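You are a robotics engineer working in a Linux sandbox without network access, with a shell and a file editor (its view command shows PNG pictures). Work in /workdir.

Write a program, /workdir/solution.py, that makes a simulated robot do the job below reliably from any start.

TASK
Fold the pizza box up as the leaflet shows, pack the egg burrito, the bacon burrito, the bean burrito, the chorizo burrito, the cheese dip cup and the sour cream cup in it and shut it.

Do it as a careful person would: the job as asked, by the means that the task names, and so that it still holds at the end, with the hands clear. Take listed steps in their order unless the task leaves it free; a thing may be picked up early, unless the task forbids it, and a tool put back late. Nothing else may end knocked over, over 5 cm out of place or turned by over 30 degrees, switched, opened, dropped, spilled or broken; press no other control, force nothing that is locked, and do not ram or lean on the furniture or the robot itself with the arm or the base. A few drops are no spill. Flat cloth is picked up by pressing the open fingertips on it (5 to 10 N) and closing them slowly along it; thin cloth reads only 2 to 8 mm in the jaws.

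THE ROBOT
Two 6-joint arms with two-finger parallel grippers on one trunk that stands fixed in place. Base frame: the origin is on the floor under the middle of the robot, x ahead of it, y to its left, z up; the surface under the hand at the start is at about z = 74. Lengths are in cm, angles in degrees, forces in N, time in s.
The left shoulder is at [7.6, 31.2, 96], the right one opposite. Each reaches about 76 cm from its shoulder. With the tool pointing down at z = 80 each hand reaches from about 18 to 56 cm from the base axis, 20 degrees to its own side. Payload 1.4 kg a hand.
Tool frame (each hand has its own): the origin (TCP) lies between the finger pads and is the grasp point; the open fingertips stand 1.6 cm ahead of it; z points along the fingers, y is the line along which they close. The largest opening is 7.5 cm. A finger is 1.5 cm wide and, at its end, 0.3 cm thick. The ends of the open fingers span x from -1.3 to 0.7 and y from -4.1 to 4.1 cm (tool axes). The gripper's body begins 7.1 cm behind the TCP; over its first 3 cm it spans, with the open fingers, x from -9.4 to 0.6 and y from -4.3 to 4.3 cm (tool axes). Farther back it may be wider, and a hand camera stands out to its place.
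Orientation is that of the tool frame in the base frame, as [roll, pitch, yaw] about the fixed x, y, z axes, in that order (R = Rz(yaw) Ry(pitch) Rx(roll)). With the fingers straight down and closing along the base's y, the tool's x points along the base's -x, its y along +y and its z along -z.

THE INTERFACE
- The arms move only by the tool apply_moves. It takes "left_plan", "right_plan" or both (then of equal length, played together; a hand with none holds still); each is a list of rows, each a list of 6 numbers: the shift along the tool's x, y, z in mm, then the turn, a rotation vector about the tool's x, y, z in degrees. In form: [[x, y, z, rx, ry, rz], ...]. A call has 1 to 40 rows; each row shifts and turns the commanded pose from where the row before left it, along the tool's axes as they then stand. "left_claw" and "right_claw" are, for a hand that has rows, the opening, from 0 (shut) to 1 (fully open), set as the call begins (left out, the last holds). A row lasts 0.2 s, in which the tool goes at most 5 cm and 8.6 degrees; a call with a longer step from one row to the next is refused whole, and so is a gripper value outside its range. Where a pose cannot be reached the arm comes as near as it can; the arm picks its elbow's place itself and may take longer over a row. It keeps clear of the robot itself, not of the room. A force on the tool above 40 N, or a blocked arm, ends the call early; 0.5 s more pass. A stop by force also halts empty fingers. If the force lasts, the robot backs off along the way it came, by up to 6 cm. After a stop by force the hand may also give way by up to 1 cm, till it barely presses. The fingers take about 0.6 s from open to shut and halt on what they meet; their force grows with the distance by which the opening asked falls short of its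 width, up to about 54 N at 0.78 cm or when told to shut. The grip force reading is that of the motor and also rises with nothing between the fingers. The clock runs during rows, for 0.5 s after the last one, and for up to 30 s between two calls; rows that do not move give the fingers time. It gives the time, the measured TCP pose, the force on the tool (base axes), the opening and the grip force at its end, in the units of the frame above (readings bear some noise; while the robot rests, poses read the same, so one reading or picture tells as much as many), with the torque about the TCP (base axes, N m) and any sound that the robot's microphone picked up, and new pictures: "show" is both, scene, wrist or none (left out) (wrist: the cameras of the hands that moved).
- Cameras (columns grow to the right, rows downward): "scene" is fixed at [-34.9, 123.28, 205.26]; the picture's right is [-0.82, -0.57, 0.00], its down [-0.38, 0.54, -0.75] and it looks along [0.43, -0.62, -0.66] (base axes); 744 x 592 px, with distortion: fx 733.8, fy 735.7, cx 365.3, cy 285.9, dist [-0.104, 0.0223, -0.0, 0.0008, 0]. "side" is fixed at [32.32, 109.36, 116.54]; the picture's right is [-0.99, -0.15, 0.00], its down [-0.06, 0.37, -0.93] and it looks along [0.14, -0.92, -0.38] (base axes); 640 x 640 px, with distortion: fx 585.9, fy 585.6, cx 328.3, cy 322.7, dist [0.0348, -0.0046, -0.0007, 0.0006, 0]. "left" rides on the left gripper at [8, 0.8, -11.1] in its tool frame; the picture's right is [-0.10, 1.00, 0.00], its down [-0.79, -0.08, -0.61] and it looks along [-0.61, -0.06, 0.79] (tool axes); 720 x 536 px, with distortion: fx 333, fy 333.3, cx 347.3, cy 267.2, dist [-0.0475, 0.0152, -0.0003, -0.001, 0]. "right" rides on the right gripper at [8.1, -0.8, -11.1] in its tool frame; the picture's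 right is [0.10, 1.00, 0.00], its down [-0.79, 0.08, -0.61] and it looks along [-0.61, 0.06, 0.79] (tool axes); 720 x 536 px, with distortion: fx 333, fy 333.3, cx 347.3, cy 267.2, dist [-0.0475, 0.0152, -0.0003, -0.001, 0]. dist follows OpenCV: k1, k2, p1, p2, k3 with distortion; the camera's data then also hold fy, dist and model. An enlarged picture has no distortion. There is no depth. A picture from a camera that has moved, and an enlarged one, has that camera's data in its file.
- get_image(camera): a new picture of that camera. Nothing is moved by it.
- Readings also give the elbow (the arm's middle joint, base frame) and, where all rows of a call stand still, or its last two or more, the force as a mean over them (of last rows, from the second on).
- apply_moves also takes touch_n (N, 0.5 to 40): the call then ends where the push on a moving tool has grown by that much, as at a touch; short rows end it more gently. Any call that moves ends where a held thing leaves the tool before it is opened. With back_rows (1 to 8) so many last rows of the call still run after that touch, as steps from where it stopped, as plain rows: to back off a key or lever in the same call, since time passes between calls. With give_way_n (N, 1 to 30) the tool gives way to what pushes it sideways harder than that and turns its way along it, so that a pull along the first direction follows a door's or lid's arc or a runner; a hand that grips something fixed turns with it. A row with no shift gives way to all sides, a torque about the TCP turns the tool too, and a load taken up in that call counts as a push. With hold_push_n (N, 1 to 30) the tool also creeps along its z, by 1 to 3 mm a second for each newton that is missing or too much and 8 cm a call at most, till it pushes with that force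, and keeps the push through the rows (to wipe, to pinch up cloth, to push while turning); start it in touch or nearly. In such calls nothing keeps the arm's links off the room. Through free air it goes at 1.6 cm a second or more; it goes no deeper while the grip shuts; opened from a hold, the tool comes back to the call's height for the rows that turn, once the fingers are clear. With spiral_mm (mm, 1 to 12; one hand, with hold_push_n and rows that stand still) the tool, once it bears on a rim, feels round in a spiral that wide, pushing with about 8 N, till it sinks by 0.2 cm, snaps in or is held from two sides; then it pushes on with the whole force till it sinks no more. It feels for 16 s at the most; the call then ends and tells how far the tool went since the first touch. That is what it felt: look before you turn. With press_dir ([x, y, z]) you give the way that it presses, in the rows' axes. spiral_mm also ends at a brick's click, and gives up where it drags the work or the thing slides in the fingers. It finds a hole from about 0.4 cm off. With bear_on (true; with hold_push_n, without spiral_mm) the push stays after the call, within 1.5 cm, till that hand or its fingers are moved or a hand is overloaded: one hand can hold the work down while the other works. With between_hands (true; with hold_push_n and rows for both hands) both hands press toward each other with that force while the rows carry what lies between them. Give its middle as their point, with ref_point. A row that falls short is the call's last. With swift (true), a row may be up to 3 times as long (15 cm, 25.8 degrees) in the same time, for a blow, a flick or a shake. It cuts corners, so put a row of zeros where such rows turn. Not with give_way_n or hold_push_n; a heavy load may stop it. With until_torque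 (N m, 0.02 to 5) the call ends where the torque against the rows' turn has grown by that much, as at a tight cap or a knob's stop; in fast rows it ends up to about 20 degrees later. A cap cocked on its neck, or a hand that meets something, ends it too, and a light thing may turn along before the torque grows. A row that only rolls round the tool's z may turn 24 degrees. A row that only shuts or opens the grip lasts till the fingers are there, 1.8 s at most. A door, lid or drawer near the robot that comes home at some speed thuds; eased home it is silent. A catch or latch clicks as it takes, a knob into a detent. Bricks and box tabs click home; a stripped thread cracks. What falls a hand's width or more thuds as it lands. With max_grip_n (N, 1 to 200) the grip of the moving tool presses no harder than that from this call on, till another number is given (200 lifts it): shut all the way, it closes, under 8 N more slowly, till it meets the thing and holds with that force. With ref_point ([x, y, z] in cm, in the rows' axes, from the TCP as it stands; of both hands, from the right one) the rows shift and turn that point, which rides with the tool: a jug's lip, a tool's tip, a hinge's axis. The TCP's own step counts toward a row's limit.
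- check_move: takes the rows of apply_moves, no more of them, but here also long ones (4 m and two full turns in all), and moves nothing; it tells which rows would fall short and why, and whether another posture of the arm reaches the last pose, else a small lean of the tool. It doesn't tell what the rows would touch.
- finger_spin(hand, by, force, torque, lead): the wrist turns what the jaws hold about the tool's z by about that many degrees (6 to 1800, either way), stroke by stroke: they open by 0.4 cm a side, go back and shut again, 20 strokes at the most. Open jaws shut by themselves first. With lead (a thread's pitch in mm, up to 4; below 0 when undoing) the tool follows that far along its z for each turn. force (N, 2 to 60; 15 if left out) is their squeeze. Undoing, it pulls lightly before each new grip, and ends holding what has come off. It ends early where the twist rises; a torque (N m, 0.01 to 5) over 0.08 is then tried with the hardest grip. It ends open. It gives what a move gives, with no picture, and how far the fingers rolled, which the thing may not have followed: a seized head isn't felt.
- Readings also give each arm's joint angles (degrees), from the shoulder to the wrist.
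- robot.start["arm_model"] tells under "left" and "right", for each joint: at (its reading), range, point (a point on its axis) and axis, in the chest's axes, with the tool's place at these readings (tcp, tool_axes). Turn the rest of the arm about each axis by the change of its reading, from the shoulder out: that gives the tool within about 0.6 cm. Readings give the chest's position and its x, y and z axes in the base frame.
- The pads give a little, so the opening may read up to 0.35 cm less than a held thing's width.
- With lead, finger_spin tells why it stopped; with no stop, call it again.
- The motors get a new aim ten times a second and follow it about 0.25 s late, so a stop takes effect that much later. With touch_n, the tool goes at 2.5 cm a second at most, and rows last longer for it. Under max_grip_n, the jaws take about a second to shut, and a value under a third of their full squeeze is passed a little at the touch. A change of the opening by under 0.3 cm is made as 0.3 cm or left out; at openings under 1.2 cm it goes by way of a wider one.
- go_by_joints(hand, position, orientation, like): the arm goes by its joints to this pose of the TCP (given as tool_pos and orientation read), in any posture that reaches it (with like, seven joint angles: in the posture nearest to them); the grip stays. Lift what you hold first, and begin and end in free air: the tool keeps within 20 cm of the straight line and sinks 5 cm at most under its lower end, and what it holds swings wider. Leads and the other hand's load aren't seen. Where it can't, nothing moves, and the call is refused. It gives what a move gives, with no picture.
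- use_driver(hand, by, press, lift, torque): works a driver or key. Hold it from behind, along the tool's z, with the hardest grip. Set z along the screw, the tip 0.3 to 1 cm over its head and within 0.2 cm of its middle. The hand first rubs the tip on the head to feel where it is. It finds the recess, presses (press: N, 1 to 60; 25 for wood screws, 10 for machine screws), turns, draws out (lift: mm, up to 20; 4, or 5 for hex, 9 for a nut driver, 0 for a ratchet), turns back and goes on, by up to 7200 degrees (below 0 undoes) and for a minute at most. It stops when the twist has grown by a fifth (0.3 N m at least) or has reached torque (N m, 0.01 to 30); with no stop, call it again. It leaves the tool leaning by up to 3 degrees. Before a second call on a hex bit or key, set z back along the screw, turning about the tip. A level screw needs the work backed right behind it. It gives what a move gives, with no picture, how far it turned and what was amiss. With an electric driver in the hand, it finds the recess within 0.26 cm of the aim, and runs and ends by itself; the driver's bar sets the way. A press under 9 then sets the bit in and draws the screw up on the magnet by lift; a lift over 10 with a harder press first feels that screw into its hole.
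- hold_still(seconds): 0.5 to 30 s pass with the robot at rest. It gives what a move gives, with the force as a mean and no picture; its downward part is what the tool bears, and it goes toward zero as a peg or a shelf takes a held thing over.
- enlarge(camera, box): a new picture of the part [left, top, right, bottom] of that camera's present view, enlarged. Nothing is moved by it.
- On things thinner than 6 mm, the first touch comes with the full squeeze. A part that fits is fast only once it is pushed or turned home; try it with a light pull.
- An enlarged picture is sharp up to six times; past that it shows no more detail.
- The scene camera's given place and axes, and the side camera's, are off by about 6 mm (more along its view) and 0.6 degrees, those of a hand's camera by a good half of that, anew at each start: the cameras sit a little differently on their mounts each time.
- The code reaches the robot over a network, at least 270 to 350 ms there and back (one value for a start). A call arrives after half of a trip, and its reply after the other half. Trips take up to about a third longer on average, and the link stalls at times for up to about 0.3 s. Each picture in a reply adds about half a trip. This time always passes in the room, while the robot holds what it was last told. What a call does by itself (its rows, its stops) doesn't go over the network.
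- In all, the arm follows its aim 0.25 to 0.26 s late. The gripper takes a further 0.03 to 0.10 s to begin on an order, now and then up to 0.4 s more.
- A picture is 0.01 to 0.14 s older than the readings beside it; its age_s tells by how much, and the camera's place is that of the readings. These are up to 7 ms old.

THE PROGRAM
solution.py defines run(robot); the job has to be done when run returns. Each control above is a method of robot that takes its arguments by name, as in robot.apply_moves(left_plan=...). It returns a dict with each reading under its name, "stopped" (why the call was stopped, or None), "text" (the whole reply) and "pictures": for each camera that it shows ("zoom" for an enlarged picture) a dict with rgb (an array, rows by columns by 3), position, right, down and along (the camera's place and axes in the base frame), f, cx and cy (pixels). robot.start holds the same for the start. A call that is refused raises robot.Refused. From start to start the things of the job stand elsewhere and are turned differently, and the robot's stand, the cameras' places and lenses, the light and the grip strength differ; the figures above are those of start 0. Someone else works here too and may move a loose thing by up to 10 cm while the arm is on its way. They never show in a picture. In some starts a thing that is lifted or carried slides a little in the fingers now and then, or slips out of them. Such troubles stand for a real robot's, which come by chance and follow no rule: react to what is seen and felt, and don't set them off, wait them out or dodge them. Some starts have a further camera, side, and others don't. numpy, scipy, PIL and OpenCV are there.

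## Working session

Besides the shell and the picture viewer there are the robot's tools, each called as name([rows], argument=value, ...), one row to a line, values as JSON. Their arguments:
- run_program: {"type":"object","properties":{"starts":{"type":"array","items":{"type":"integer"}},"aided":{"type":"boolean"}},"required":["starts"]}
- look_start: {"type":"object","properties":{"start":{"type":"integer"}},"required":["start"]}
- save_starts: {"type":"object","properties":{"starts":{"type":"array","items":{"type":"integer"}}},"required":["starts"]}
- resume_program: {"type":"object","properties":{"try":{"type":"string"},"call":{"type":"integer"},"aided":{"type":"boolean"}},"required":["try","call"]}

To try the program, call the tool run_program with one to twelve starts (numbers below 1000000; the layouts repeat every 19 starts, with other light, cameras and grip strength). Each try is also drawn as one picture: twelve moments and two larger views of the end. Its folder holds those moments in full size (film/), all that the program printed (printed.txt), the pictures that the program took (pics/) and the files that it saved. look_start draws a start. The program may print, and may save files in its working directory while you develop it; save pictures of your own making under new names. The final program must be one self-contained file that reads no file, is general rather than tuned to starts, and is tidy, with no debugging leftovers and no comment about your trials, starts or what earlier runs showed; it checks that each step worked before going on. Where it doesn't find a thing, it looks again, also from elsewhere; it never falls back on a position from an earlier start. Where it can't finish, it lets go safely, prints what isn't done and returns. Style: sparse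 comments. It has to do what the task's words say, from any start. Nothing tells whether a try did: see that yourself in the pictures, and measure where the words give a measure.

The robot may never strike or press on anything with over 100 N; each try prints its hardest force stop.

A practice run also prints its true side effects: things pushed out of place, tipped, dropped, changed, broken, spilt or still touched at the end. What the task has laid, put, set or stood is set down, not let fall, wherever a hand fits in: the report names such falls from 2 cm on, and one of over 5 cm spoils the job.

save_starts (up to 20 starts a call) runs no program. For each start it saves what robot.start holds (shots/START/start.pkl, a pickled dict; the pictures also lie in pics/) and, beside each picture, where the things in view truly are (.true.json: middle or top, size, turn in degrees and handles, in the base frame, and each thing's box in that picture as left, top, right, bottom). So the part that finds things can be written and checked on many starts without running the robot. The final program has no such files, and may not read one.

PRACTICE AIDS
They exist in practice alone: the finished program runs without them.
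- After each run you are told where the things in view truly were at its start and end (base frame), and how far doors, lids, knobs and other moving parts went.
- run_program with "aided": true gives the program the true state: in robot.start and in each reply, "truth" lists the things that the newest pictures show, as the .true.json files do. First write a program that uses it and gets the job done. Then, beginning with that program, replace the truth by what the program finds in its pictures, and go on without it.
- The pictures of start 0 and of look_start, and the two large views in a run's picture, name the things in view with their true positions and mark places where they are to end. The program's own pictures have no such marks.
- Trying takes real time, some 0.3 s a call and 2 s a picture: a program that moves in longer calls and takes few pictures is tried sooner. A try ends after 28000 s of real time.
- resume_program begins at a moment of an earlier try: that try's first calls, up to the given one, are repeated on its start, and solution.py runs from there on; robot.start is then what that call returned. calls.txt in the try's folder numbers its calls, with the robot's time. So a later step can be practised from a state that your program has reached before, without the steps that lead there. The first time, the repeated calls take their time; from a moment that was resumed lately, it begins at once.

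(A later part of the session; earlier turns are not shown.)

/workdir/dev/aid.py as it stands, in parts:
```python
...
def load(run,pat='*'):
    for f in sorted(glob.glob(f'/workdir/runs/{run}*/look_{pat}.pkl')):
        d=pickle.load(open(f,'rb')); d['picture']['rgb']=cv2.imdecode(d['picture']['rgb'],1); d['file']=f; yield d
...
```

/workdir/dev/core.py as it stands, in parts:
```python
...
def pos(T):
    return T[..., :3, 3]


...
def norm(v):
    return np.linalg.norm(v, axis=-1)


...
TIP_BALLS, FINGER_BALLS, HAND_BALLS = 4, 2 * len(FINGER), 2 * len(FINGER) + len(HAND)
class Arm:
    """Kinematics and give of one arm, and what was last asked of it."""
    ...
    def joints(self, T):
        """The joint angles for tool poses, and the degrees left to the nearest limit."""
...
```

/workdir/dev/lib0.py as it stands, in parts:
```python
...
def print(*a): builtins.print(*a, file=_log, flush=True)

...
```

```bash
cd /workdir && paste <(cut -c1-70 runs/073_start10/log.txt | sed 's/np.float64//') <(cut -c1-70 runs/073_start5/log.txt| sed 's/np.float64//'); python3 - <<'EOF'
import pickle
for n in range(19):
    s=pickle.load(open(f'/workdir/shots/{n}/start.pkl','rb')); m=s['arm_model']['left']
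    print(n,s['chest position'],str(m)[:100] if n==0 else '',[ (m['joints'][0] if 'joints' in m else list(m.values())[0])][0] if n<3 else '')
EOF
```

```text
left 180 0 12 83 ((17.0), "robot's body")	left 180 0 12 83 ((17.0), "robot's body")
left 180 0 0 83 ((17.0), "robot's body")	left 180 0 0 83 ((17.0), "robot's body")
left 90 0 0 83 ((17.8), "robot's body")	left 90 0 0 83 ((17.7), "robot's body")
left 90 20 0 83 ((17.2), "robot's body")	left 90 20 0 83 ((17.1), "robot's body")
left 255 20 12 83 ((17.2), "robot's body")	left 255 20 12 83 ((17.2), "robot's body")
left 180 0 12 86 ((17.0), "robot's body")	left 180 0 12 86 ((17.0), "robot's body")
left 180 0 12 88 None	left 180 0 12 88 None
left 180 0 12 90 None	left 180 0 12 90 None
left 180 0 12 79 ((17.0), "robot's body")	left 180 0 12 79 ((17.0), "robot's body")
right 180 0 12 83 ((17.0), "robot's body")	right 180 0 12 83 ((17.0), "robot's body")
right 180 0 0 83 ((17.0), "robot's body")	right 180 0 0 83 ((17.0), "robot's body")
right 90 0 0 83 ((17.7), "robot's body")	right 90 0 0 83 ((17.8), "robot's body")
right 90 20 0 83 ((17.1), "robot's body")	right 90 20 0 83 ((17.2), "robot's body")
right 255 20 12 83 ((17.2), "robot's body")	right 255 20 12 83 ((17.2), "robot's body")
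right 180 0 12 86 ((17.0), "robot's body")	right 180 0 12 86 ((17.0), "robot's body")
right 180 0 12 88 None	right 180 0 12 88 None
right 180 0 12 90 None	right 180 0 12 90 None
right 180 0 12 79 ((17.0), "robot's body")	right 180 0 12 79 ((17.0), "robot's body")
{'at': [-24.04, 24.99, 0.0, 80.32, 73.75, 91.16, -23.64], 'range': [[-	{'at': [-22.67, 25.17, 0.0, 80.09, 73.49, 91.08, -22.44], 'range': [[-
0 [-0.0, 0.0, 96.02] {'at': [-38.16, 4.95, 0.0, 91.68, 82.87, 89.99, -37.98], 'range': [[-148.0, 173.0], [-88.0, 118.0],  [-38.16, 4.95, 0.0, 91.68, 82.87, 89.99, -37.98]
1 [-0.0, -0.0, 96.01]  [35.34, 23.49, 0.0, 82.29, 73.5, 90.34, 35.29]
2 [-0.01, 0.0, 96.0]  [-39.97, 23.9, 0.0, 81.57, 73.81, 90.85, -39.54]
3 [0.01, 0.0, 95.99]  
4 [-0.01, -0.01, 96.01]  
5 [-0.01, 0.0, 95.99]  
6 [0.0, 0.0, 96.0]  
7 [0.0, 0.0, 96.0]  
8 [-0.0, -0.0, 96.0]  
9 [0.01, -0.0, 96.0]  
10 [0.0, 0.01, 96.0]  
11 [-0.01, -0.01, 96.01]  
12 [-0.01, -0.01, 96.0]  
13 [-0.01, -0.01, 95.99]  
14 [-0.01, -0.0, 96.0]  
15 [-0.0, -0.0, 96.01]  
16 [-0.0, -0.0, 95.99]  
17 [0.0, 0.0, 96.0]  
18 [0.01, -0.0, 96.0]  
```

```bash
cd /workdir && cat > /tmp/t.py <<'EOF'
from viz import *
import pickle
B,F=pickle.load(open('/tmp/bf.pkl','rb')); a=Arm('left')
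def balls(L): 
    M=[a.balls(a.joints(T)[0],o) for o,T in L]; return np.array([m[0] for m in M]),M[0][1]
M,r=balls(B); MF,_=balls(F)
def gaps(M,x):
    lo=np.array([-9,-45,x[1]]); hi=np.array([x[0],45,x[2]]); g=(norm(np.maximum(abs(M-(lo+hi)/2)-(hi-lo)/2,0))-r).min(1)
    return g,(norm((M-a.base)[:,:HAND_BALLS,:2])-r[:HAND_BALLS]).min(1)-11
for x in ([16.6,83.5,92],[16.6,83.5,86.2],[16.6,82,86.2],[16.6,81,86.5],[16.6,80,86.5],[17,80,86.5]):
    g,s=gaps(M,x); print(x,np.percentile(np.minimum(g,s+.8),[0,5,25,50,75,90,95,98,100]),'free',np.percentile(gaps(MF,x)[0],[0,5,25,50]))
g,s=gaps(M,[16.6,81,86.5])
for (o,T),gg,ss in zip(B,g,s):
    if min(gg,ss+.8)>.9: print(o,pos(T),'z',T[:3,2],'x',T[:3,0],round(gg,1),round(ss,1),a.joints(T)[0].round())
EOF
dev/py /tmp/t.py
```

```text
[16.6, 83.5, 92] [-6.51 -2.89 -2.7  -1.63 -0.54  0.1   0.45  0.91  2.65] free [-2.7  -1.55 -0.9  -0.9 ]
[16.6, 83.5, 86.2] [-6.51 -2.67 -1.01 -0.24  0.07  0.52  0.84  1.12  2.65] free [-0.71  0.24  2.15  2.31]
[16.6, 82, 86.2] [-6.51 -2.67 -1.09 -0.28  0.01  0.25  0.46  0.82  1.51] free [-0.71  0.24  2.15  2.31]
[16.6, 81, 86.5] [-6.51 -2.67 -1.24 -0.41 -0.06  0.16  0.31  0.43  0.76] free [-0.9  -0.06  1.86  2.01]
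[16.6, 80, 86.5] [-6.51 -2.67 -1.24 -0.41 -0.08  0.11  0.23  0.31  0.76] free [-0.9  -0.06  1.86  2.01]
[17, 80, 86.5] [-6.51 -2.7  -1.41 -0.69 -0.43 -0.27 -0.14 -0.07  0.54] free [-0.98 -0.07  1.85  2.  ]
```

```bash
cd /workdir && dev/lg '071_start1' '48:999' 'STEP|LOOK|PRINT|TXT|STOP|transfer |choose (sweep|front|top|wall|press)|spot' | cut -c1-170
```

```text
== 071_start1
STEP clearing the table #51 t=147 cpu=37
 transfer egg burrito right 3.0 from [43.2 -31. 87.9] to [44. -34. 0.]
STEP clearing the table #69 t=190 cpu=41
 transfer bacon burrito right 3.0 from [28.1 -33.7 48.6] to [42. -44. 0.]
STEP clearing the table #85 t=224 cpu=45
 transfer cheese dip cup left 3.0 from [51.4 25. 0. ] to [36. 52. 0.]
STEP clearing the table #99 t=281 cpu=74
 transfer sour cream cup left 3.0 from [50.5 45.2 0. ] to [30. 60. 0.]
STEP clearing the table #112 t=323 cpu=89
 transfer chorizo burrito right 2.9 from [58.5 -17.9 85.7] to [36. -54. 180.]
STEP clearing the table #131 t=366 cpu=92
 transfer bean burrito right 2.8 from [59.5 -34. 77.5] to [30. -40. 60.]
STEP raising the side walls #145 t=399 cpu=94
#148 LOOK l (110, 22) [33.8 -2.1 28.8] b=[0. 0. -0.2] | TRUE [33.6 -1.6 28. ] t0
#181 LOOK l (81, 26) [32.3 -2.8 27.7] b=[0. 0. -0.1] fs=72 | TRUE [31.8 -2.5 28. ] t0 fs=72
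STEP raising the side walls #181 t=465 cpu=96
 spot [38. 0. 10.]
 choose wall_way l 2.3 z=[0.06, -0.11, -0.99] x=[-0.46, 0.88, -0.12]
 choose wall_way r 2.2 z=[-0.11, 0.21, -0.97] x=[-0.45, 0.86, 0.24]
#183 LOOK l (120, 23) [32.4 -3. 28.5] b=[-0. 0. -0.1] fs=72 | TRUE [31.8 -2.5 28. ] t0 fs=72
#191 LOOK l (182, 19) [38.3 0.2 10.2] b=[-0. -0. -0.3] fs=73 | TRUE [38.1 0.2 10. ] t0 fs=72
#193 LOOK l (128, 4) [38.3 -0.1 10.8] b=[-0. 0. -0.2] fs=72 | TRUE [38.1 0.2 10. ] t0 fs=72
 TXT 225 ['stopped in row 12 (left hand): the held thing left the tool; the commanded pose is now the measured one']
#236 LOOK l (137, 12) [38.1 0.7 10.9] b=[0. -0. -0.2] fs=71 ns=76 | TRUE [38. 0.7 11. ] t0 fs=71 ns=76
 spot [38. 0. 0.]
STEP moving the box #236 t=563 cpu=98
 spot [38. 0. 0.]
 choose wall_way l 2.5 z=[0.0, 0.0, -1.0] x=[-0.19, 0.98, 0.0]
 choose wall_way r 2.5 z=[0.0, 0.0, -1.0] x=[0.19, -0.98, 0.0]
#238 LOOK l (112, 18) [38.3 0.7 11.3] b=[-0. 0. -0.1] fs=71 ns=76 | TRUE [38. 0.7 11. ] t0 fs=71 ns=76
#246 LOOK l (174, 15) [37.8 0.5 0.5] b=[0. -0. -0.1] fs=72 ns=75 | TRUE [37.4 0.4 0. ] t0 fs=71 ns=76
 spot [38. 0. 0.]
STEP squaring the side walls #246 t=582 cpu=99
 choose sweep_way l 2.3 z=[-0.17, 0.0, -0.98] x=[0.0, 1.0, -0.0]
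 choose sweep_way l 2.9 z=[0.3, -0.17, -0.94] x=[-0.84, -0.52, -0.17]
 choose sweep_way r 2.3 z=[-0.17, 0.0, -0.98] x=[-0.0, -1.0, 0.0]
 choose sweep_way r 2.9 z=[0.25, 0.43, -0.87] x=[-0.97, 0.06, -0.25]
 choose press r -46.7 z=[-0.29, 0.51, -0.81] x=[-0.87, -0.5, -0.0]
PRINT squaring the side walls: the right hand has no room
#249 LOOK r (141, 21) [37.8 0.4 0.2] b=[-0. -0. -0.4] fs=74 ns=76 | TRUE [37.4 0.4 0. ] t0 fs=71 ns=76
STEP squaring the side walls #249 t=600 cpu=103
 choose sweep_way l 2.3 z=[-0.15, 0.09, -0.98] x=[0.01, 1.0, 0.09]
 choose sweep_way l 2.9 z=[0.3, -0.17, -0.94] x=[-0.84, -0.52, -0.17]
 choose sweep_way r 2.3 z=[-0.15, -0.09, -0.98] x=[0.01, -1.0, 0.09]
 choose sweep_way r 2.9 z=[0.25, 0.43, -0.87] x=[-0.97, 0.06, -0.25]
 choose press r -46.7 z=[-0.29, 0.51, -0.81] x=[-0.87, -0.5, -0.0]
PRINT squaring the side walls: the right hand has no room
#252 LOOK r (147, 20) [37.9 0.4 0.2] b=[-0. 0. -0.4] fs=74 ns=76 | TRUE [37.4 0.4 0. ] t0 fs=71 ns=76
STEP folding the front ears #252 t=615 cpu=107
 choose sweep_way l 1.6 z=[-0.17, -0.3, -0.94] x=[-0.03, 0.95, -0.3]
 choose sweep_way l -0.7 z=[0.32, -0.56, -0.77] x=[0.56, 0.76, -0.32]
 choose sweep_way r 1.7 z=[-0.15, 0.09, -0.98] x=[-0.25, 0.96, 0.12]
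 choose sweep_way r 2.1 z=[0.0, 0.0, -1.0] x=[-0.26, 0.97, -0.0]
 choose press l 1.8 z=[0.0, 0.0, -1.0] x=[0.5, 0.87, 0.0]
 choose sweep_way r 1.7 z=[-0.15, 0.09, -0.98] x=[-0.25, 0.96, 0.12]
#257 LOOK r (65, 16) [37.4 0.4 0.8] b=[0. -0. 0.1] fs=73 ns=76 | TRUE [37.4 0.4 0. ] t0 ns=76
#274 LOOK r (90, 29) [37.4 0.2 0.7] b=[-0. 0. -0.] fs=73 ns=76 nfe=90 | TRUE [37.5 0.4 0. ] t0 ns=68 nfe=83
 choose sweep_way r 2.4 z=[0.0, -0.0, -1.0] x=[-0.26, 0.97, -0.0]
#276 LOOK r (45, 14) [37.7 -0.1 0.1] b=[-0. 0. -0.] fs=71 ns=76 nfe=90 | TRUE [37.5 0.4 0. ] t0 fs=71
#295 LOOK r (91, 19) [37.8 0.2 0.1] b=[-0. -0. -0.1] fs=67 ns=76 ffe=82 nfe=90 | TRUE [37.5 0.4 0. ] t0 fs=66 ffe=79
STEP raising the front wall #297 t=700 cpu=112
 choose front_way r 1.4 z=[-0.0, 0.71, -0.71] x=[-1.0, -0.0, 0.0]
 choose wall_way l 2.5 z=[0.0, 0.0, -1.0] x=[-0.0, 1.0, 0.0]
#300 LOOK l (101, 12) [37.3 0.5 0.4] b=[0. -0. -0.3] fs=66 ns=73 ffe=82 nfe=90 | TRUE [37.5 0.4 0. ] t0 fs=66 ns=68 nfe=83
#304 LOOK r (201, 12) [37.1 0.6 -0. ] b=[0. -0. -0.] fs=67 ns=73 ffe=82 nfe=90 | TRUE [36.7 0.4 0. ] t0 ns=88 ffe=78 nfe=83
#312 LOOK r (132, 13) [37. 0.3 0.6] b=[0. 0. -0.] fs=67 ns=73 ffe=80 nfe=90 front=44 inner=2 | TRUE [36.5 0.5 0. ] t0 ns=88 ffe=79 nfe=84 front=44
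STEP locking the front wall #315 t=744 cpu=113
 choose front_way r 1.9 z=[-0.18, 0.25, -0.95] x=[-0.98, -0.06, 0.17]
 choose top_press l -66.7 z=[-0.32, -0.56, -0.77] x=[0.1, -0.82, 0.56]
 choose front_way r 2.2 z=[-0.0, 0.26, -0.97] x=[-1.0, -0.01, 0.0]
 choose top_press l -40.0 z=[0.32, -0.56, -0.77] x=[0.1, 0.82, -0.56]
 choose wall_way l 2.5 z=[0.0, 0.0, -1.0] x=[-0.01, 1.0, 0.0]
#318 LOOK l (95, 22) [36.9 -0.3 0.7] b=[0. 0. -0.1] fs=68 ns=74 ffe=80 nfe=90 front=44 inner=2 | TRUE [36.5 0.5 0. ] t0 fs=66 ns=77 nfe=83 front=44
#323 LOOK r (109, 4) [36.4 0.7 0.5] b=[0. -0.1 -0. ] fs=67 ns=74 ffe=80 nfe=90 front=43 inner=2 | TRUE [35.9 0.5 0. ] t0 ns=88 ffe=78 nfe=85 front=43
 choose top_press l -43.1 z=[0.43, -0.25, -0.87] x=[0.06, 0.97, -0.25]
PRINT locking the front wall: the left hand has no room
#341 LOOK r (136, 14) [36. 1.5 5.5] b=[0. -0. 0.1] fs=68 ns=74 ffe=84 nfe=87 front=90 top=81 inner=90 | TRUE [35.6 5. 5. ] t0 fs=72 ns=76 ffe=79 nfe=83 front=52 top=47 in
```

```bash
cd /workdir; ls; wc -l dev/src/*.py; cat dev/src/1_geom.py
```

```text
dev
log.txt
pics
runs
shots
solution.py
start0
  144 dev/src/1_geom.py
  306 dev/src/2_vision.py
  159 dev/src/3_arm.py
  205 dev/src/4_cell.py
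  164 dev/src/5_eyes.py
  213 dev/src/6_hands.py
  204 dev/src/7_tray.py
  137 dev/src/8_lid.py
  132 dev/src/9_pack.py
   79 dev/src/z_job.py
 1743 total
"""Fold the pizza box as the leaflet shows, pack four burritos and two cups, and shut it."""
import math
import re
from collections import namedtuple

import cv2
import numpy as np
from scipy.optimize import least_squares
from scipy.spatial.transform import Rotation

TABLE = 74.0
U, V, UP = np.eye(3)
DOWN = np.diag([-1., 1., -1.])
TIP = np.array([-.3, 0., 1.6])
BURRITOS = ('egg burrito', 'bacon burrito', 'bean burrito', 'chorizo burrito')
CUPS = ('cheese dip cup', 'sour cream cup')
SIZES = {**{name: np.array([11.2, 4.2, 3.6]) for name in BURRITOS}, **{name: np.array([4.4, 4.4, 3.5]) for name in CUPS}}


class Failed(Exception):
    """A step did not work."""


# ---------------------------------------------------------------- geometry

def turn(axis, degrees):
    v = np.asarray(axis, float) * np.radians(degrees)[..., None]
    return Rotation.from_rotvec(v.reshape(-1, 3)).as_matrix().reshape(*v.shape[:-1], 3, 3)


def rotvec(R):
    return np.degrees(Rotation.from_matrix(R.reshape(-1, 3, 3)).as_rotvec()).reshape(*R.shape[:-2], 3)


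def pose(p=(0, 0, 0), R=np.eye(3)):
    p = np.asarray(p, float)
    T = np.zeros((*np.broadcast_shapes(p.shape[:-1], R.shape[:-2]), 4, 4))
    T[..., :3, :3], T[..., :3, 3], T[..., 3, 3] = R, p, 1
    return T


def pos(T):
    return T[..., :3, 3]


def rot(T):
    return T[..., :3, :3]


def spin(R, v):
    return (R @ np.asarray(v, float)[..., None])[..., 0]


def at(T, p):
    return (p @ rot(T).T if T.ndim == 2 else spin(rot(T), p)) + pos(T)


def inverse(T):
    R = np.swapaxes(rot(T), -1, -2)
    return pose(-spin(R, pos(T)), R)


def norm(v):
    return np.linalg.norm(v, axis=-1)


def unit(v):
    return v / np.maximum(norm(v), 1e-9)[..., None]


def touch(point, R, spot=TIP):
    """The tool pose that puts a spot of the tool on the point."""
    return pose(np.asarray(point, float) - spin(R, spot), R)


def blend(A, B, share):
    share = np.asarray(share, float)[..., None]
    change = rotvec(np.swapaxes(rot(A), -1, -2) @ rot(B))
    return pose(pos(A) + (pos(B) - pos(A)) * share, rot(A) @ turn(change * share, 1.))


def flat(x, y, yaw, z=TABLE):
    return pose(np.stack(np.broadcast_arrays(x, y, z), -1), turn(UP, yaw))


def yaw_of(T):
    return math.degrees(math.atan2(T[1, 0], T[0, 0]))


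def sin(degrees):
    return np.sin(np.radians(degrees))


def cos(degrees):
    return np.cos(np.radians(degrees))


def grid(*values):
    return [g.ravel().astype(float) for g in np.meshgrid(*values, indexing='ij')]


# ---------------------------------------------------------------- the blank

def mirrored(half):
    return half + [(-x, y) for x, y in half[::-1]]


def flipped(outline):
    return [(-x, y) for x, y in outline[::-1]]


EAR = [(.35, 0), (5.45, 0), (5.45, 4.1), (4.4, 6.), (.35, 6.)]
WING = [(.45, 0), (19.8, 0), (18., 4.65), (5.8, 4.65), (4.1, 4), (2.55, 3), (1.4, 2), (.7, 1)]
# panel: parent, hinge point and heading on the parent, outline (along the hinge, outward)
PANELS = {
    'base': (None, (0, 0), 0, mirrored([(10.15, -10.66), (10.15, 10.66)])),
    'far side': ('base', (10.15, 0), -90, mirrored([(10.3, 0), (10.3, 5.55)])),
    'near side': ('base', (-10.15, 0), 90, mirrored([(10.3, 0), (10.3, 5.55)])),
    'far front ear': ('far side', (10.3, 0), -90, flipped(EAR)),
    'far back ear': ('far side', (-10.3, 0), 90, EAR),
    'near front ear': ('near side', (-10.3, 0), 90, EAR),
    'near back ear': ('near side', (10.3, 0), -90, flipped(EAR)),
    'front': ('base', (0, -10.66), 180, mirrored([(10.25, 0), (10.25, 5.48)])),
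    'top': ('front', (0, 5.48), 0, mirrored([(10., 0), (10., .7)])),
    'inner': ('top', (0, .7), 0, mirrored([(9.9, 0), (9.7, 5.3)])),
    'back': ('base', (0, 10.66), 0, mirrored([(10.25, 0), (10.25, 5.5)])),
    'lid': ('back', (0, 5.5), 0, mirrored([(9.7, 0), (9.7, 20.3)])),
    'far wing': ('lid', (9.7, 0), -90, flipped(WING)),
    'near wing': ('lid', (-9.7, 0), 90, WING),
    'flap': ('lid', (0, 20.3), 0, mirrored([(9.1, 0), (7.9, 4.75)])),
}
NAMES = list(PANELS)
CARD = .15
MOUNTS = np.array([flat(*hinge, heading, 0 if parent else CARD) for parent, hinge, heading, _ in PANELS.values()])
OUTLINES = [np.array(panel[3], float) for panel in PANELS.values()]


def panel_frames(angles):
    """The panels' frames in the box frame (u away from the robot, v toward the lid)."""
    frames = MOUNTS @ pose(R=turn(U, angles))
    for i, (parent, *_) in enumerate(PANELS.values()):
        if parent:
            frames[..., i, :, :] = frames[..., NAMES.index(parent), :, :] @ frames[..., i, :, :]
    return frames
```

```bash
cd /workdir; cat dev/src/3_arm.py dev/src/4_cell.py
```

```text
# ---------------------------------------------------------------- the arms

LOWEST = np.array([-148, -88, 2, -88, 2, -118.])
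HIGHEST = np.array([173, 118, 175, 88, 178, 118.])
STIFFNESS = np.array([80, 80, 80, 10, 10, 10.])  # N m per radian
FRICTION = np.array([.25, .8, .55, .55, .5, .4])  # degrees by which a moving joint trails
FLANGE = np.array([[0, 0, 1.], [0, 1, 0], [-1, 0, 0]])
# Balls (x, y, z, radius) that cover a finger, the rest of the hand, and the links behind it.
FINGER = np.array([(-.3, .2, 1., .6), (-.4, .5, -.8, .9), (-.8, 1., -3, 1.3), (-3, .6, -3.8, 1.1),
                   (-1, 1.5, -6, 1.6), (-4.4, 1.5, -6.3, 1.6), (-7.8, 1.5, -6.8, 1.5)])
HAND = np.array([(x, y, -9, 2.) for x in (-7.8, -4.4, -1) for y in (-2.8, 2.8)]
                + [(-4.4, 0, -12, 3.8), (-4.4, 0, -16.6, 3.8), (4, 0, -11.5, 1.3), (9.2, .8, -12, 2.7)])
LINKS = {3: np.array([(0, 0, 0, 4.4), (7.2, 0, 4.8, 4.4)]),
         2: np.array([(0, 0, 0, 5.2), (3, 0, 6, 4.6)] + [(x, 0, 6, 4.8) for x in (8, 12, 16, 20)]),
         1: np.array([(0, 0, z, 5.) for z in (11, 16, 21)])}
TIP_BALLS, FINGER_BALLS, HAND_BALLS = 4, 2 * len(FINGER), 2 * len(FINGER) + len(HAND)


class Arm:
    """Kinematics and give of one arm, and what was last asked of it."""

    def __init__(self, name):
        self.name, self.side = name, 1 if name == 'left' else -1
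        self.base = np.array([6., 30. * self.side, 96.])
        self.aim = self.sent = self.reading = None
        self.opening, self.grip, self.twist = 7.5, 0., np.zeros(3)
        self.trail = np.zeros(6)
        self.offsets = np.zeros(6)  # true joint angles less their readings
        self.bias = np.zeros(3)  # what the last picture showed of the error that is left
        self.shift = np.zeros(3)  # the camera's place less its given place
        self.white = np.array([.1, 0, 0, 0])  # how the camera sees the table
        self.load = None

    @property
    def pose(self):
        return pose(self.bias) @ self.true(self.reading)

    @property
    def goal(self):
        return pose(self.bias) @ self.true(self.aim)

    def true(self, reading, offsets=None):
        return self.links(self.joints(reading)[0] + (self.offsets if offsets is None else offsets))[-1]

    def as_read(self, T):
        return self.links(self.joints(pose(-self.bias) @ T)[0] - self.offsets)[-1]

    def bearing(self, p):
        return np.degrees(np.arctan2(p[..., 1] - self.base[1], p[..., 0] - self.base[0]))

    def joints(self, T):
        """The joint angles for tool poses, and the degrees left to the nearest limit."""
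        wrist = at(T, (-4.4, 0, -16.63))
        swing = self.bearing(wrist)
        R = turn(UP, -swing) @ rot(T)
        yaw = np.degrees(np.arcsin(np.clip(R[..., 1, 2], -1, 1)))
        pitch = np.degrees(np.arctan2(-R[..., 2, 2], R[..., 0, 2]))
        left = np.swapaxes(turn(V, pitch) @ turn(UP, yaw) @ FLANGE, -1, -2) @ R
        roll = np.degrees(np.arctan2(left[..., 1, 0], left[..., 0, 0]))
        out = norm((wrist - self.base)[..., :2]) - 2 - 7.4 * cos(pitch)
        high = wrist[..., 2] - self.base[2] + 7.4 * sin(pitch)
        upper, fore, span = 26.4, math.hypot(24.5, 6), np.hypot(out, high)
        lift = np.degrees(np.arctan2(high, out)
                          + np.arccos(np.clip((upper ** 2 + span ** 2 - fore ** 2) / (2 * upper * span), -1, 1)))
        drop = np.degrees(np.arctan2(high - upper * sin(lift), out - upper * cos(lift)) - math.atan2(6, 24.5))
        q = np.stack([-self.side * swing, 90 - lift, lift - drop, pitch + drop,
                      90 + self.side * yaw, -self.side * roll], -1)
        read = q - self.offsets
        return q, np.minimum(4 * (upper + fore - span) - 4, np.minimum(read - LOWEST, HIGHEST - read).min(-1))

    def links(self, q):
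        """The frames of the six joints and of the tool."""
        steps = [pose(self.base, turn(UP, -self.side * q[..., 0])), pose((2, 0, 0), turn(V, q[..., 1])),
                 pose((0, 0, 26.4), turn(V, q[..., 2] - 90)), pose((24.5, 0, 6), turn(V, q[..., 3])),
                 pose((7.4, 0, 0), turn(UP, self.side * (q[..., 4] - 90)) @ FLANGE),
                 pose(R=turn(UP, -self.side * q[..., 5])), pose((4.4, 0, 16.63))]
        frames = steps[:1]
        for step in steps[1:]:
            frames.append(frames[-1] @ step)
        return frames

    def levers(self, q, point):
        """The joints' torques for each newton along x, y and z at the point."""
        axes = (-self.side * UP, V, V, V, -self.side * U, -self.side * UP)
        return np.stack([np.cross(spin(rot(frame), axis), (point - pos(frame)) / 100)
                         for frame, axis in zip(self.links(q), axes)], -2)

    def pushing(self, T, force, spot=TIP):
        """The pose to ask for, so that the soft arm stays at T while a spot of the tool pushes with the force."""
        q, give = self.give(T, force, spot)
        return self.links(q + give * borne(give)[..., None])[-1]

    def give(self, T, force, spot=TIP):
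        q = self.joints(T)[0]
        return q, np.degrees(spin(self.levers(q, at(T, spot)), force) / STIFFNESS)

    def force(self):
        """The push at the fingertips, from how far the joints fall short."""
        q, weight = self.joints(self.reading)[0], 1 / np.array([.4, .7, 1., .1, .1, .1])
        torque = np.radians(self.joints(self.aim)[0] - q) * STIFFNESS
        return np.linalg.lstsq(self.levers(q, at(self.reading, TIP)) * weight[:, None], torque * weight, rcond=None)[0]

    def balls(self, q, opening):
        frames = self.links(q)
        fingers = np.stack([(FINGER + [0, opening / 2, 0, 0]) * [1, side, 1, 1] for side in (-1, 1)], 1).reshape(-1, 4)
        parts = [(frames[-1], fingers), (frames[-1], HAND * [1, self.side, 1, 1])]
        parts += [(frames[i], balls) for i, balls in LINKS.items()]
        if self.load is not None:
            parts.append((frames[-1], self.load))
        middles = [balls[:, :3] @ np.swapaxes(rot(T), -1, -2) + pos(T)[..., None, :] for T, balls in parts]
        return np.concatenate(middles, -2), np.concatenate([balls[:, 3] for _, balls in parts])


def borne(give):
    """The share of a force that the wrist bears without stalling."""
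    return 10 / np.maximum(abs(give[..., 3:]).max(-1), 10)


def block_gap(middles, radii, block):
    frame, half = block
    return (norm(np.maximum(abs((middles - pos(frame)) @ rot(frame)) - half, 0)) - radii).min(-1)


def ball_gap(middles, radii, others, other_radii):
    squares = (middles ** 2).sum(-1)[..., None] + (others ** 2).sum(-1) - 2 * middles @ others.T
    return (np.sqrt(np.maximum(squares, 0)) - radii[:, None] - other_radii).min((-1, -2))


def upright(heading, lean=0., toward=0.):
    """The tool pointing down with its camera toward the heading, then leant to point toward another one."""
    return turn(spin(turn(UP, toward), -V), lean) @ turn(UP, np.asarray(heading, float) + 180) @ DOWN


def stances(leans=(0, 12, 24, 36), step=30):
    heading, lean, toward = grid(range(0, 360, step), leans, range(0, 360, 30))
    keep = (lean > 0) | (toward == 0)
    return upright(heading[keep], lean[keep], toward[keep]), lean[keep]


CROSSBAR = pose((4, 0, 87.75)), np.array([12.6, 45, 4.25])


def calibrate(arms, sightings, place):
    """Set the joints' offsets from views of the box and their fits. Gives the box's place."""
    slop = np.diag(np.square([.4, .4, .4, .2, .2, .2]))
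    weights = [np.linalg.cholesky(np.linalg.inv(fit.doubt[ERROR, ERROR] + slop)).T for _, fit in sightings]

    def misses(x):
        parts = [x[:12] / np.tile([.6, 2.5, 2.5, 4, 3, 3], 2), (x[12:] - place[[0, 1, 5]]) / 4]
        for (view, fit), weight in zip(sightings, weights):
            tool = view.arm.true(view.reading, x[:12].reshape(2, 6)[arms.index(view.arm)])
            error = inverse(view.tool) @ box_pose(fit.state[PLACE]) @ inverse(flat(*x[12:])) @ tool
            parts.append(weight @ (np.concatenate([rotvec(rot(error)), pos(error)]) - fit.state[ERROR]))
        return np.concatenate(parts)

    x = least_squares(misses, np.concatenate([np.zeros(12), place[[0, 1, 5]]]), loss='soft_l1', max_nfev=15).x
    for arm, offsets in zip(arms, x[:12].reshape(2, 6)):
        arm.offsets = offsets
    return place_of(x[12:])
# ---------------------------------------------------------------- moving about

class Cell:
    """The robot, what is known of the things before it, and safe moves among them."""

    def __init__(self, robot):
        self.robot = robot
        self.left, self.right = self.arms = Arm('left'), Arm('right')
        self.place, self.angles = None, np.zeros(len(NAMES))
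        self.items, self.leaflet, self.bare, self.firm, self.packed = {}, None, None, (), []
        self.random = np.random.default_rng(0)
        self.note(robot.start)
        for arm in self.arms:
            self.take_over(arm)

    @property
    def box(self):
        return box_pose(self.place)

    @property
    def spot(self):
        return self.place[[0, 1, 5]]

    def other(self, arm):
        return self.right if arm is self.left else self.left

    def angle(self, panel):
        return self.angles[NAMES.index(panel)]

    def expect(self, panel, angle):
        self.angles[NAMES.index(panel)] = angle

    def note(self, reply):
        for arm in self.arms:
            turned = Rotation.from_euler('xyz', reply[arm.name + '_orientation'], degrees=True)
            arm.reading = pose(reply[arm.name + '_tool_pos'], turned.as_matrix())
            arm.opening, arm.grip = reply[arm.name + '_gripper_width'], reply[arm.name + '_gripper_force']
            arm.twist = rot(arm.reading).T @ reply[arm.name + '_wrist_torque']

    def take_over(self, arm):
        """Make the commanded pose a known one."""
        arm.aim = arm.sent = arm.reading
        arm.trail = np.zeros(6)
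        orientation = Rotation.from_matrix(rot(arm.aim)).as_euler('xyz', degrees=True)
        try:
            self.note(self.robot.go_by_joints(hand=arm.name, position=pos(arm.aim).tolist(), orientation=orientation.tolist(),
                                              like=np.insert(arm.joints(arm.aim)[0], 2, 0).tolist()))
        except self.robot.Refused:
            pass

    def move(self, arm, way, rows=None, opening=None, squeeze=None, speed=3., swing=6.5):
        """Lead the tool through the poses. Tells whether it came through without a stop."""
        way = arm.as_read(np.reshape(way, (-1, 4, 4)))
        aims, last = [], arm.aim
        for goal, least in zip(way, np.broadcast_to(rows or 1, len(way))):
            count = max(least, math.ceil(norm(pos(goal) - pos(last)) / speed),
                        math.ceil(norm(rotvec(rot(last).T @ rot(goal))) / swing))
            aims += list(blend(last, goal, np.arange(1, count + 1) / count))
            last = goal
        options = {} if squeeze is None else {'max_grip_n': squeeze}
        if opening is not None:
            options[arm.name + '_claw'] = float(np.clip(opening / 7.5, 0, 1))
        while aims:
            reply = self.play(arm, aims[:40], options)
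            if not reply['stopped']:
                aims = aims[40:]
            elif 'held thing left' in reply['stopped'] and arm.load is None:
                aims = aims[int(re.search(r'row (\d+)', reply['stopped']).group(1)):] or aims[-1:]
            else:
                return False
            if 'out of reach' in reply['text']:
                return False
        return True

    def play(self, arm, aims, options):
        plan = []
        for aim in aims:
            before, q = arm.joints(np.array([arm.aim, aim]))[0]
            arm.trail = np.clip(arm.trail + np.clip((q - before) / .3, -1, 1), -1, 1)
            goal = arm.links(np.clip(q + arm.trail * FRICTION, LOWEST + .5, HIGHEST - .5))[-1]
            step = inverse(arm.sent) @ goal
            shift, swing = pos(step), rotvec(rot(step))
            share = min(1, 4.9 / max(norm(shift), 1e-6), 8.5 / max(norm(swing), 1e-6))
            plan.append([round(float(x), 4) for x in (*(shift * share * 10), *(swing * share))])
            arm.aim, arm.sent = aim, arm.sent @ pose(shift * share, turn(swing * share, 1.))
        reply = self.robot.apply_moves(**{arm.name + '_plan': plan}, **options)
        self.note(reply)
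        if 'now the measured one' in reply['text']:
            arm.aim = arm.sent = arm.reading
            arm.trail = np.zeros(6)
        return reply

    def set_grip(self, arm, opening, squeeze=200, rows=4):
        return self.move(arm, arm.goal, rows, opening, squeeze)

    def settle(self, arm, goal, within=.2):
        """Bring the free tool onto the pose."""
        self.move(arm, goal)
        for _ in range(3):
            miss = pos(goal) - pos(arm.pose)
            if norm(miss) < within or norm(pos(arm.goal) - pos(goal)) > 1:
                break
            self.move(arm, pose(miss * .6) @ arm.goal, 2)

    # ---- clearance

    def panel_blocks(self, skip=()):
        if self.place is None:
            return []
        return [(frame @ pose((*(outline.max(0) + outline.min(0)) / 2, 0)), np.array([*np.ptp(outline, axis=0) / 2, CARD]))
                for name, frame, outline in zip(NAMES, self.box @ panel_frames(self.angles), OUTLINES)
                if name not in skip]

    def item_blocks(self, skip=()):
        return [(flat(*spot, TABLE + SIZES[name][2] / 2), SIZES[name] / 2)
                for name, spot in self.items.items() if name not in skip]

    def own_room(self, arm, way, opening, others):
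        """The room left to the joints' limits, the crossbar and the other arm."""
        q, slack = arm.joints(way)
        middles, radii = arm.balls(q, opening)
        room = np.minimum((slack - 2) / 3, block_gap(middles, radii, CROSSBAR) - .8)
        room = np.minimum(room, (norm((middles - arm.base)[..., :HAND_BALLS, :2]) - radii[:HAND_BALLS]).min(-1) - 11)
        if others is None:
            others = [self.other(arm).pose, self.other(arm).goal]
        for T in others:
            other = self.other(arm)
            room = np.minimum(room, ball_gap(middles, radii, *other.balls(other.joints(T)[0], 5.)) - 2.2)
        return room, middles, radii

    def room(self, arm, way, opening=0., skip=(), free=FINGER_BALLS, others=None):
        """The least clearance at each pose, in cm. The first so many balls of the fingers may touch card."""
        room, middles, radii = self.own_room(arm, way, opening, others)
        room = np.minimum(room, (middles[..., TIP_BALLS:, 2] - radii[TIP_BALLS:]).min(-1) - TABLE + 1)
        for block in self.item_blocks(skip):
            room = np.minimum(room, block_gap(middles, radii, block) - .4)
        if self.leaflet is not None:
            room = np.minimum(room, block_gap(middles, radii, self.leaflet) - .5)
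        for block in self.panel_blocks(skip):
            room = np.minimum(room, block_gap(middles[..., free:, :], radii[free:], block) + .3 * (free > 0))
        return room

    def choose(self, arm, ways, cost, force=None, spot=TIP, others=None, **options):
        """The best of the ways (by stance, then by step) and its score, which is below -20 if it is barred."""
        room = self.room(arm, ways, others=others, **options).min(1)
        if force is not None:
            loaded = self.own_room(arm, arm.pushing(ways, force, spot), options.get('opening', 0.), others)[0]
            room = np.minimum(room, loaded.min(1) + .5)
            cost = cost + 15 * (1 - borne(arm.give(ways, force, spot)[1]).min(1))
        score = np.minimum(room, 2.5) - cost + np.where(room < 0, room * 10 - 30, 0)
        return int(score.argmax()), score.max()

    def pick_way(self, arm, ways, cost, force=None, **options):
        best, score = self.choose(arm, ways, cost, force, **options)
        return self.viable(arm, (score, best))

    @staticmethod
    def viable(arm, plan):
        score, way = plan
        if score < -42:
            raise Failed(f'the {arm.name} hand has no room')
        return way

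    def travel(self, arm, goal, opening=None):
        """Go through free air to the pose, round whatever is in the way."""
        if norm(pos(arm.aim) - pos(arm.reading)) > 2.5:
            self.move(arm, arm.pose, 4)
        start, end = arm.joints(np.array([arm.goal, goal]))[0]
        wide = max(arm.opening, opening or 0)
        shares = np.linspace(0, 1, 9)[:, None]
        for scatter in (0, 8, 16, 28, 40):
            count = 120 if scatter else 1
            noise = self.random.normal(size=(count, 2, 6)) * [1, .7, .7, 1, .8, .8] * scatter
            noise += self.random.normal(size=(count, 1, 6)) * scatter * .7 + np.array([0, -.5, -.3, 0, 0, 0]) * scatter
            vias = start + (end - start) * np.array([[.25], [.75]]) + noise
            knots = np.concatenate([np.tile(start, (count, 1, 1)), vias, np.tile(end, (count, 1, 1))], 1)
            q = (knots[:, :-1, None] + (knots[:, 1:] - knots[:, :-1])[:, :, None] * shares).reshape(count, -1, 6)
            way = arm.links(np.clip(q, LOWEST + arm.offsets, HIGHEST + arm.offsets))[-1]
            room = np.minimum(self.room(arm, way, wide, free=0), pos(way)[..., 2] - TABLE - 2)
            # Close to either end, the way need not be roomier than that end is.
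            need = np.minimum(room[:, :1] - .3 + .35 * norm(pos(way) - pos(way[:, :1])),
                              room[:, -1:] - .3 + .35 * norm(pos(way) - pos(way[:, -1:])))
            short = np.maximum(np.minimum(need, 1.8) - room, 0).max(1)
            best = (short * 100 + norm(np.diff(pos(way), axis=1)).sum(1) + .1 * norm(np.diff(q, axis=1)).sum(1)).argmin()
            if short[best] < .02 * scatter + .01:
                break
        else:
            raise Failed(f'no free way for the {arm.name} hand')
        knots, way = np.clip(knots[best], LOWEST + arm.offsets + 1, HIGHEST + arm.offsets - 1), []
        for a, b in zip(knots, knots[1:]):
            ends = arm.links(np.array([a, b]))[-1]
            count = math.ceil(max(abs(b - a).max() / 5, norm(pos(ends[1]) - pos(ends[0])) / 2.6, .1))
            way += list(arm.links(a + (b - a) * np.arange(1, count + 1)[:, None] / count)[-1])
        if not self.move(arm, way, opening=opening,
                         squeeze=None if opening is None else 200, speed=4., swing=7.5):
            raise Failed(f'the {arm.name} hand was stopped on its way')

    def park(self, arm):
        """Out to the arm's own side, clear of the work."""
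        if pos(arm.pose)[1] * arm.side > 38 and pos(arm.pose)[2] > 94:
            return
        x, y, z = grid((26, 30), (40, 46, 52), (96, 102))
        spots = np.column_stack([x, y * arm.side, z])
        ways = pose(spots, upright(arm.bearing(spots) + 180))[:, None]
        self.travel(arm, ways[self.choose(arm, ways, abs(y - 46) * .02, opening=7.5, free=0)[0], 0])
```

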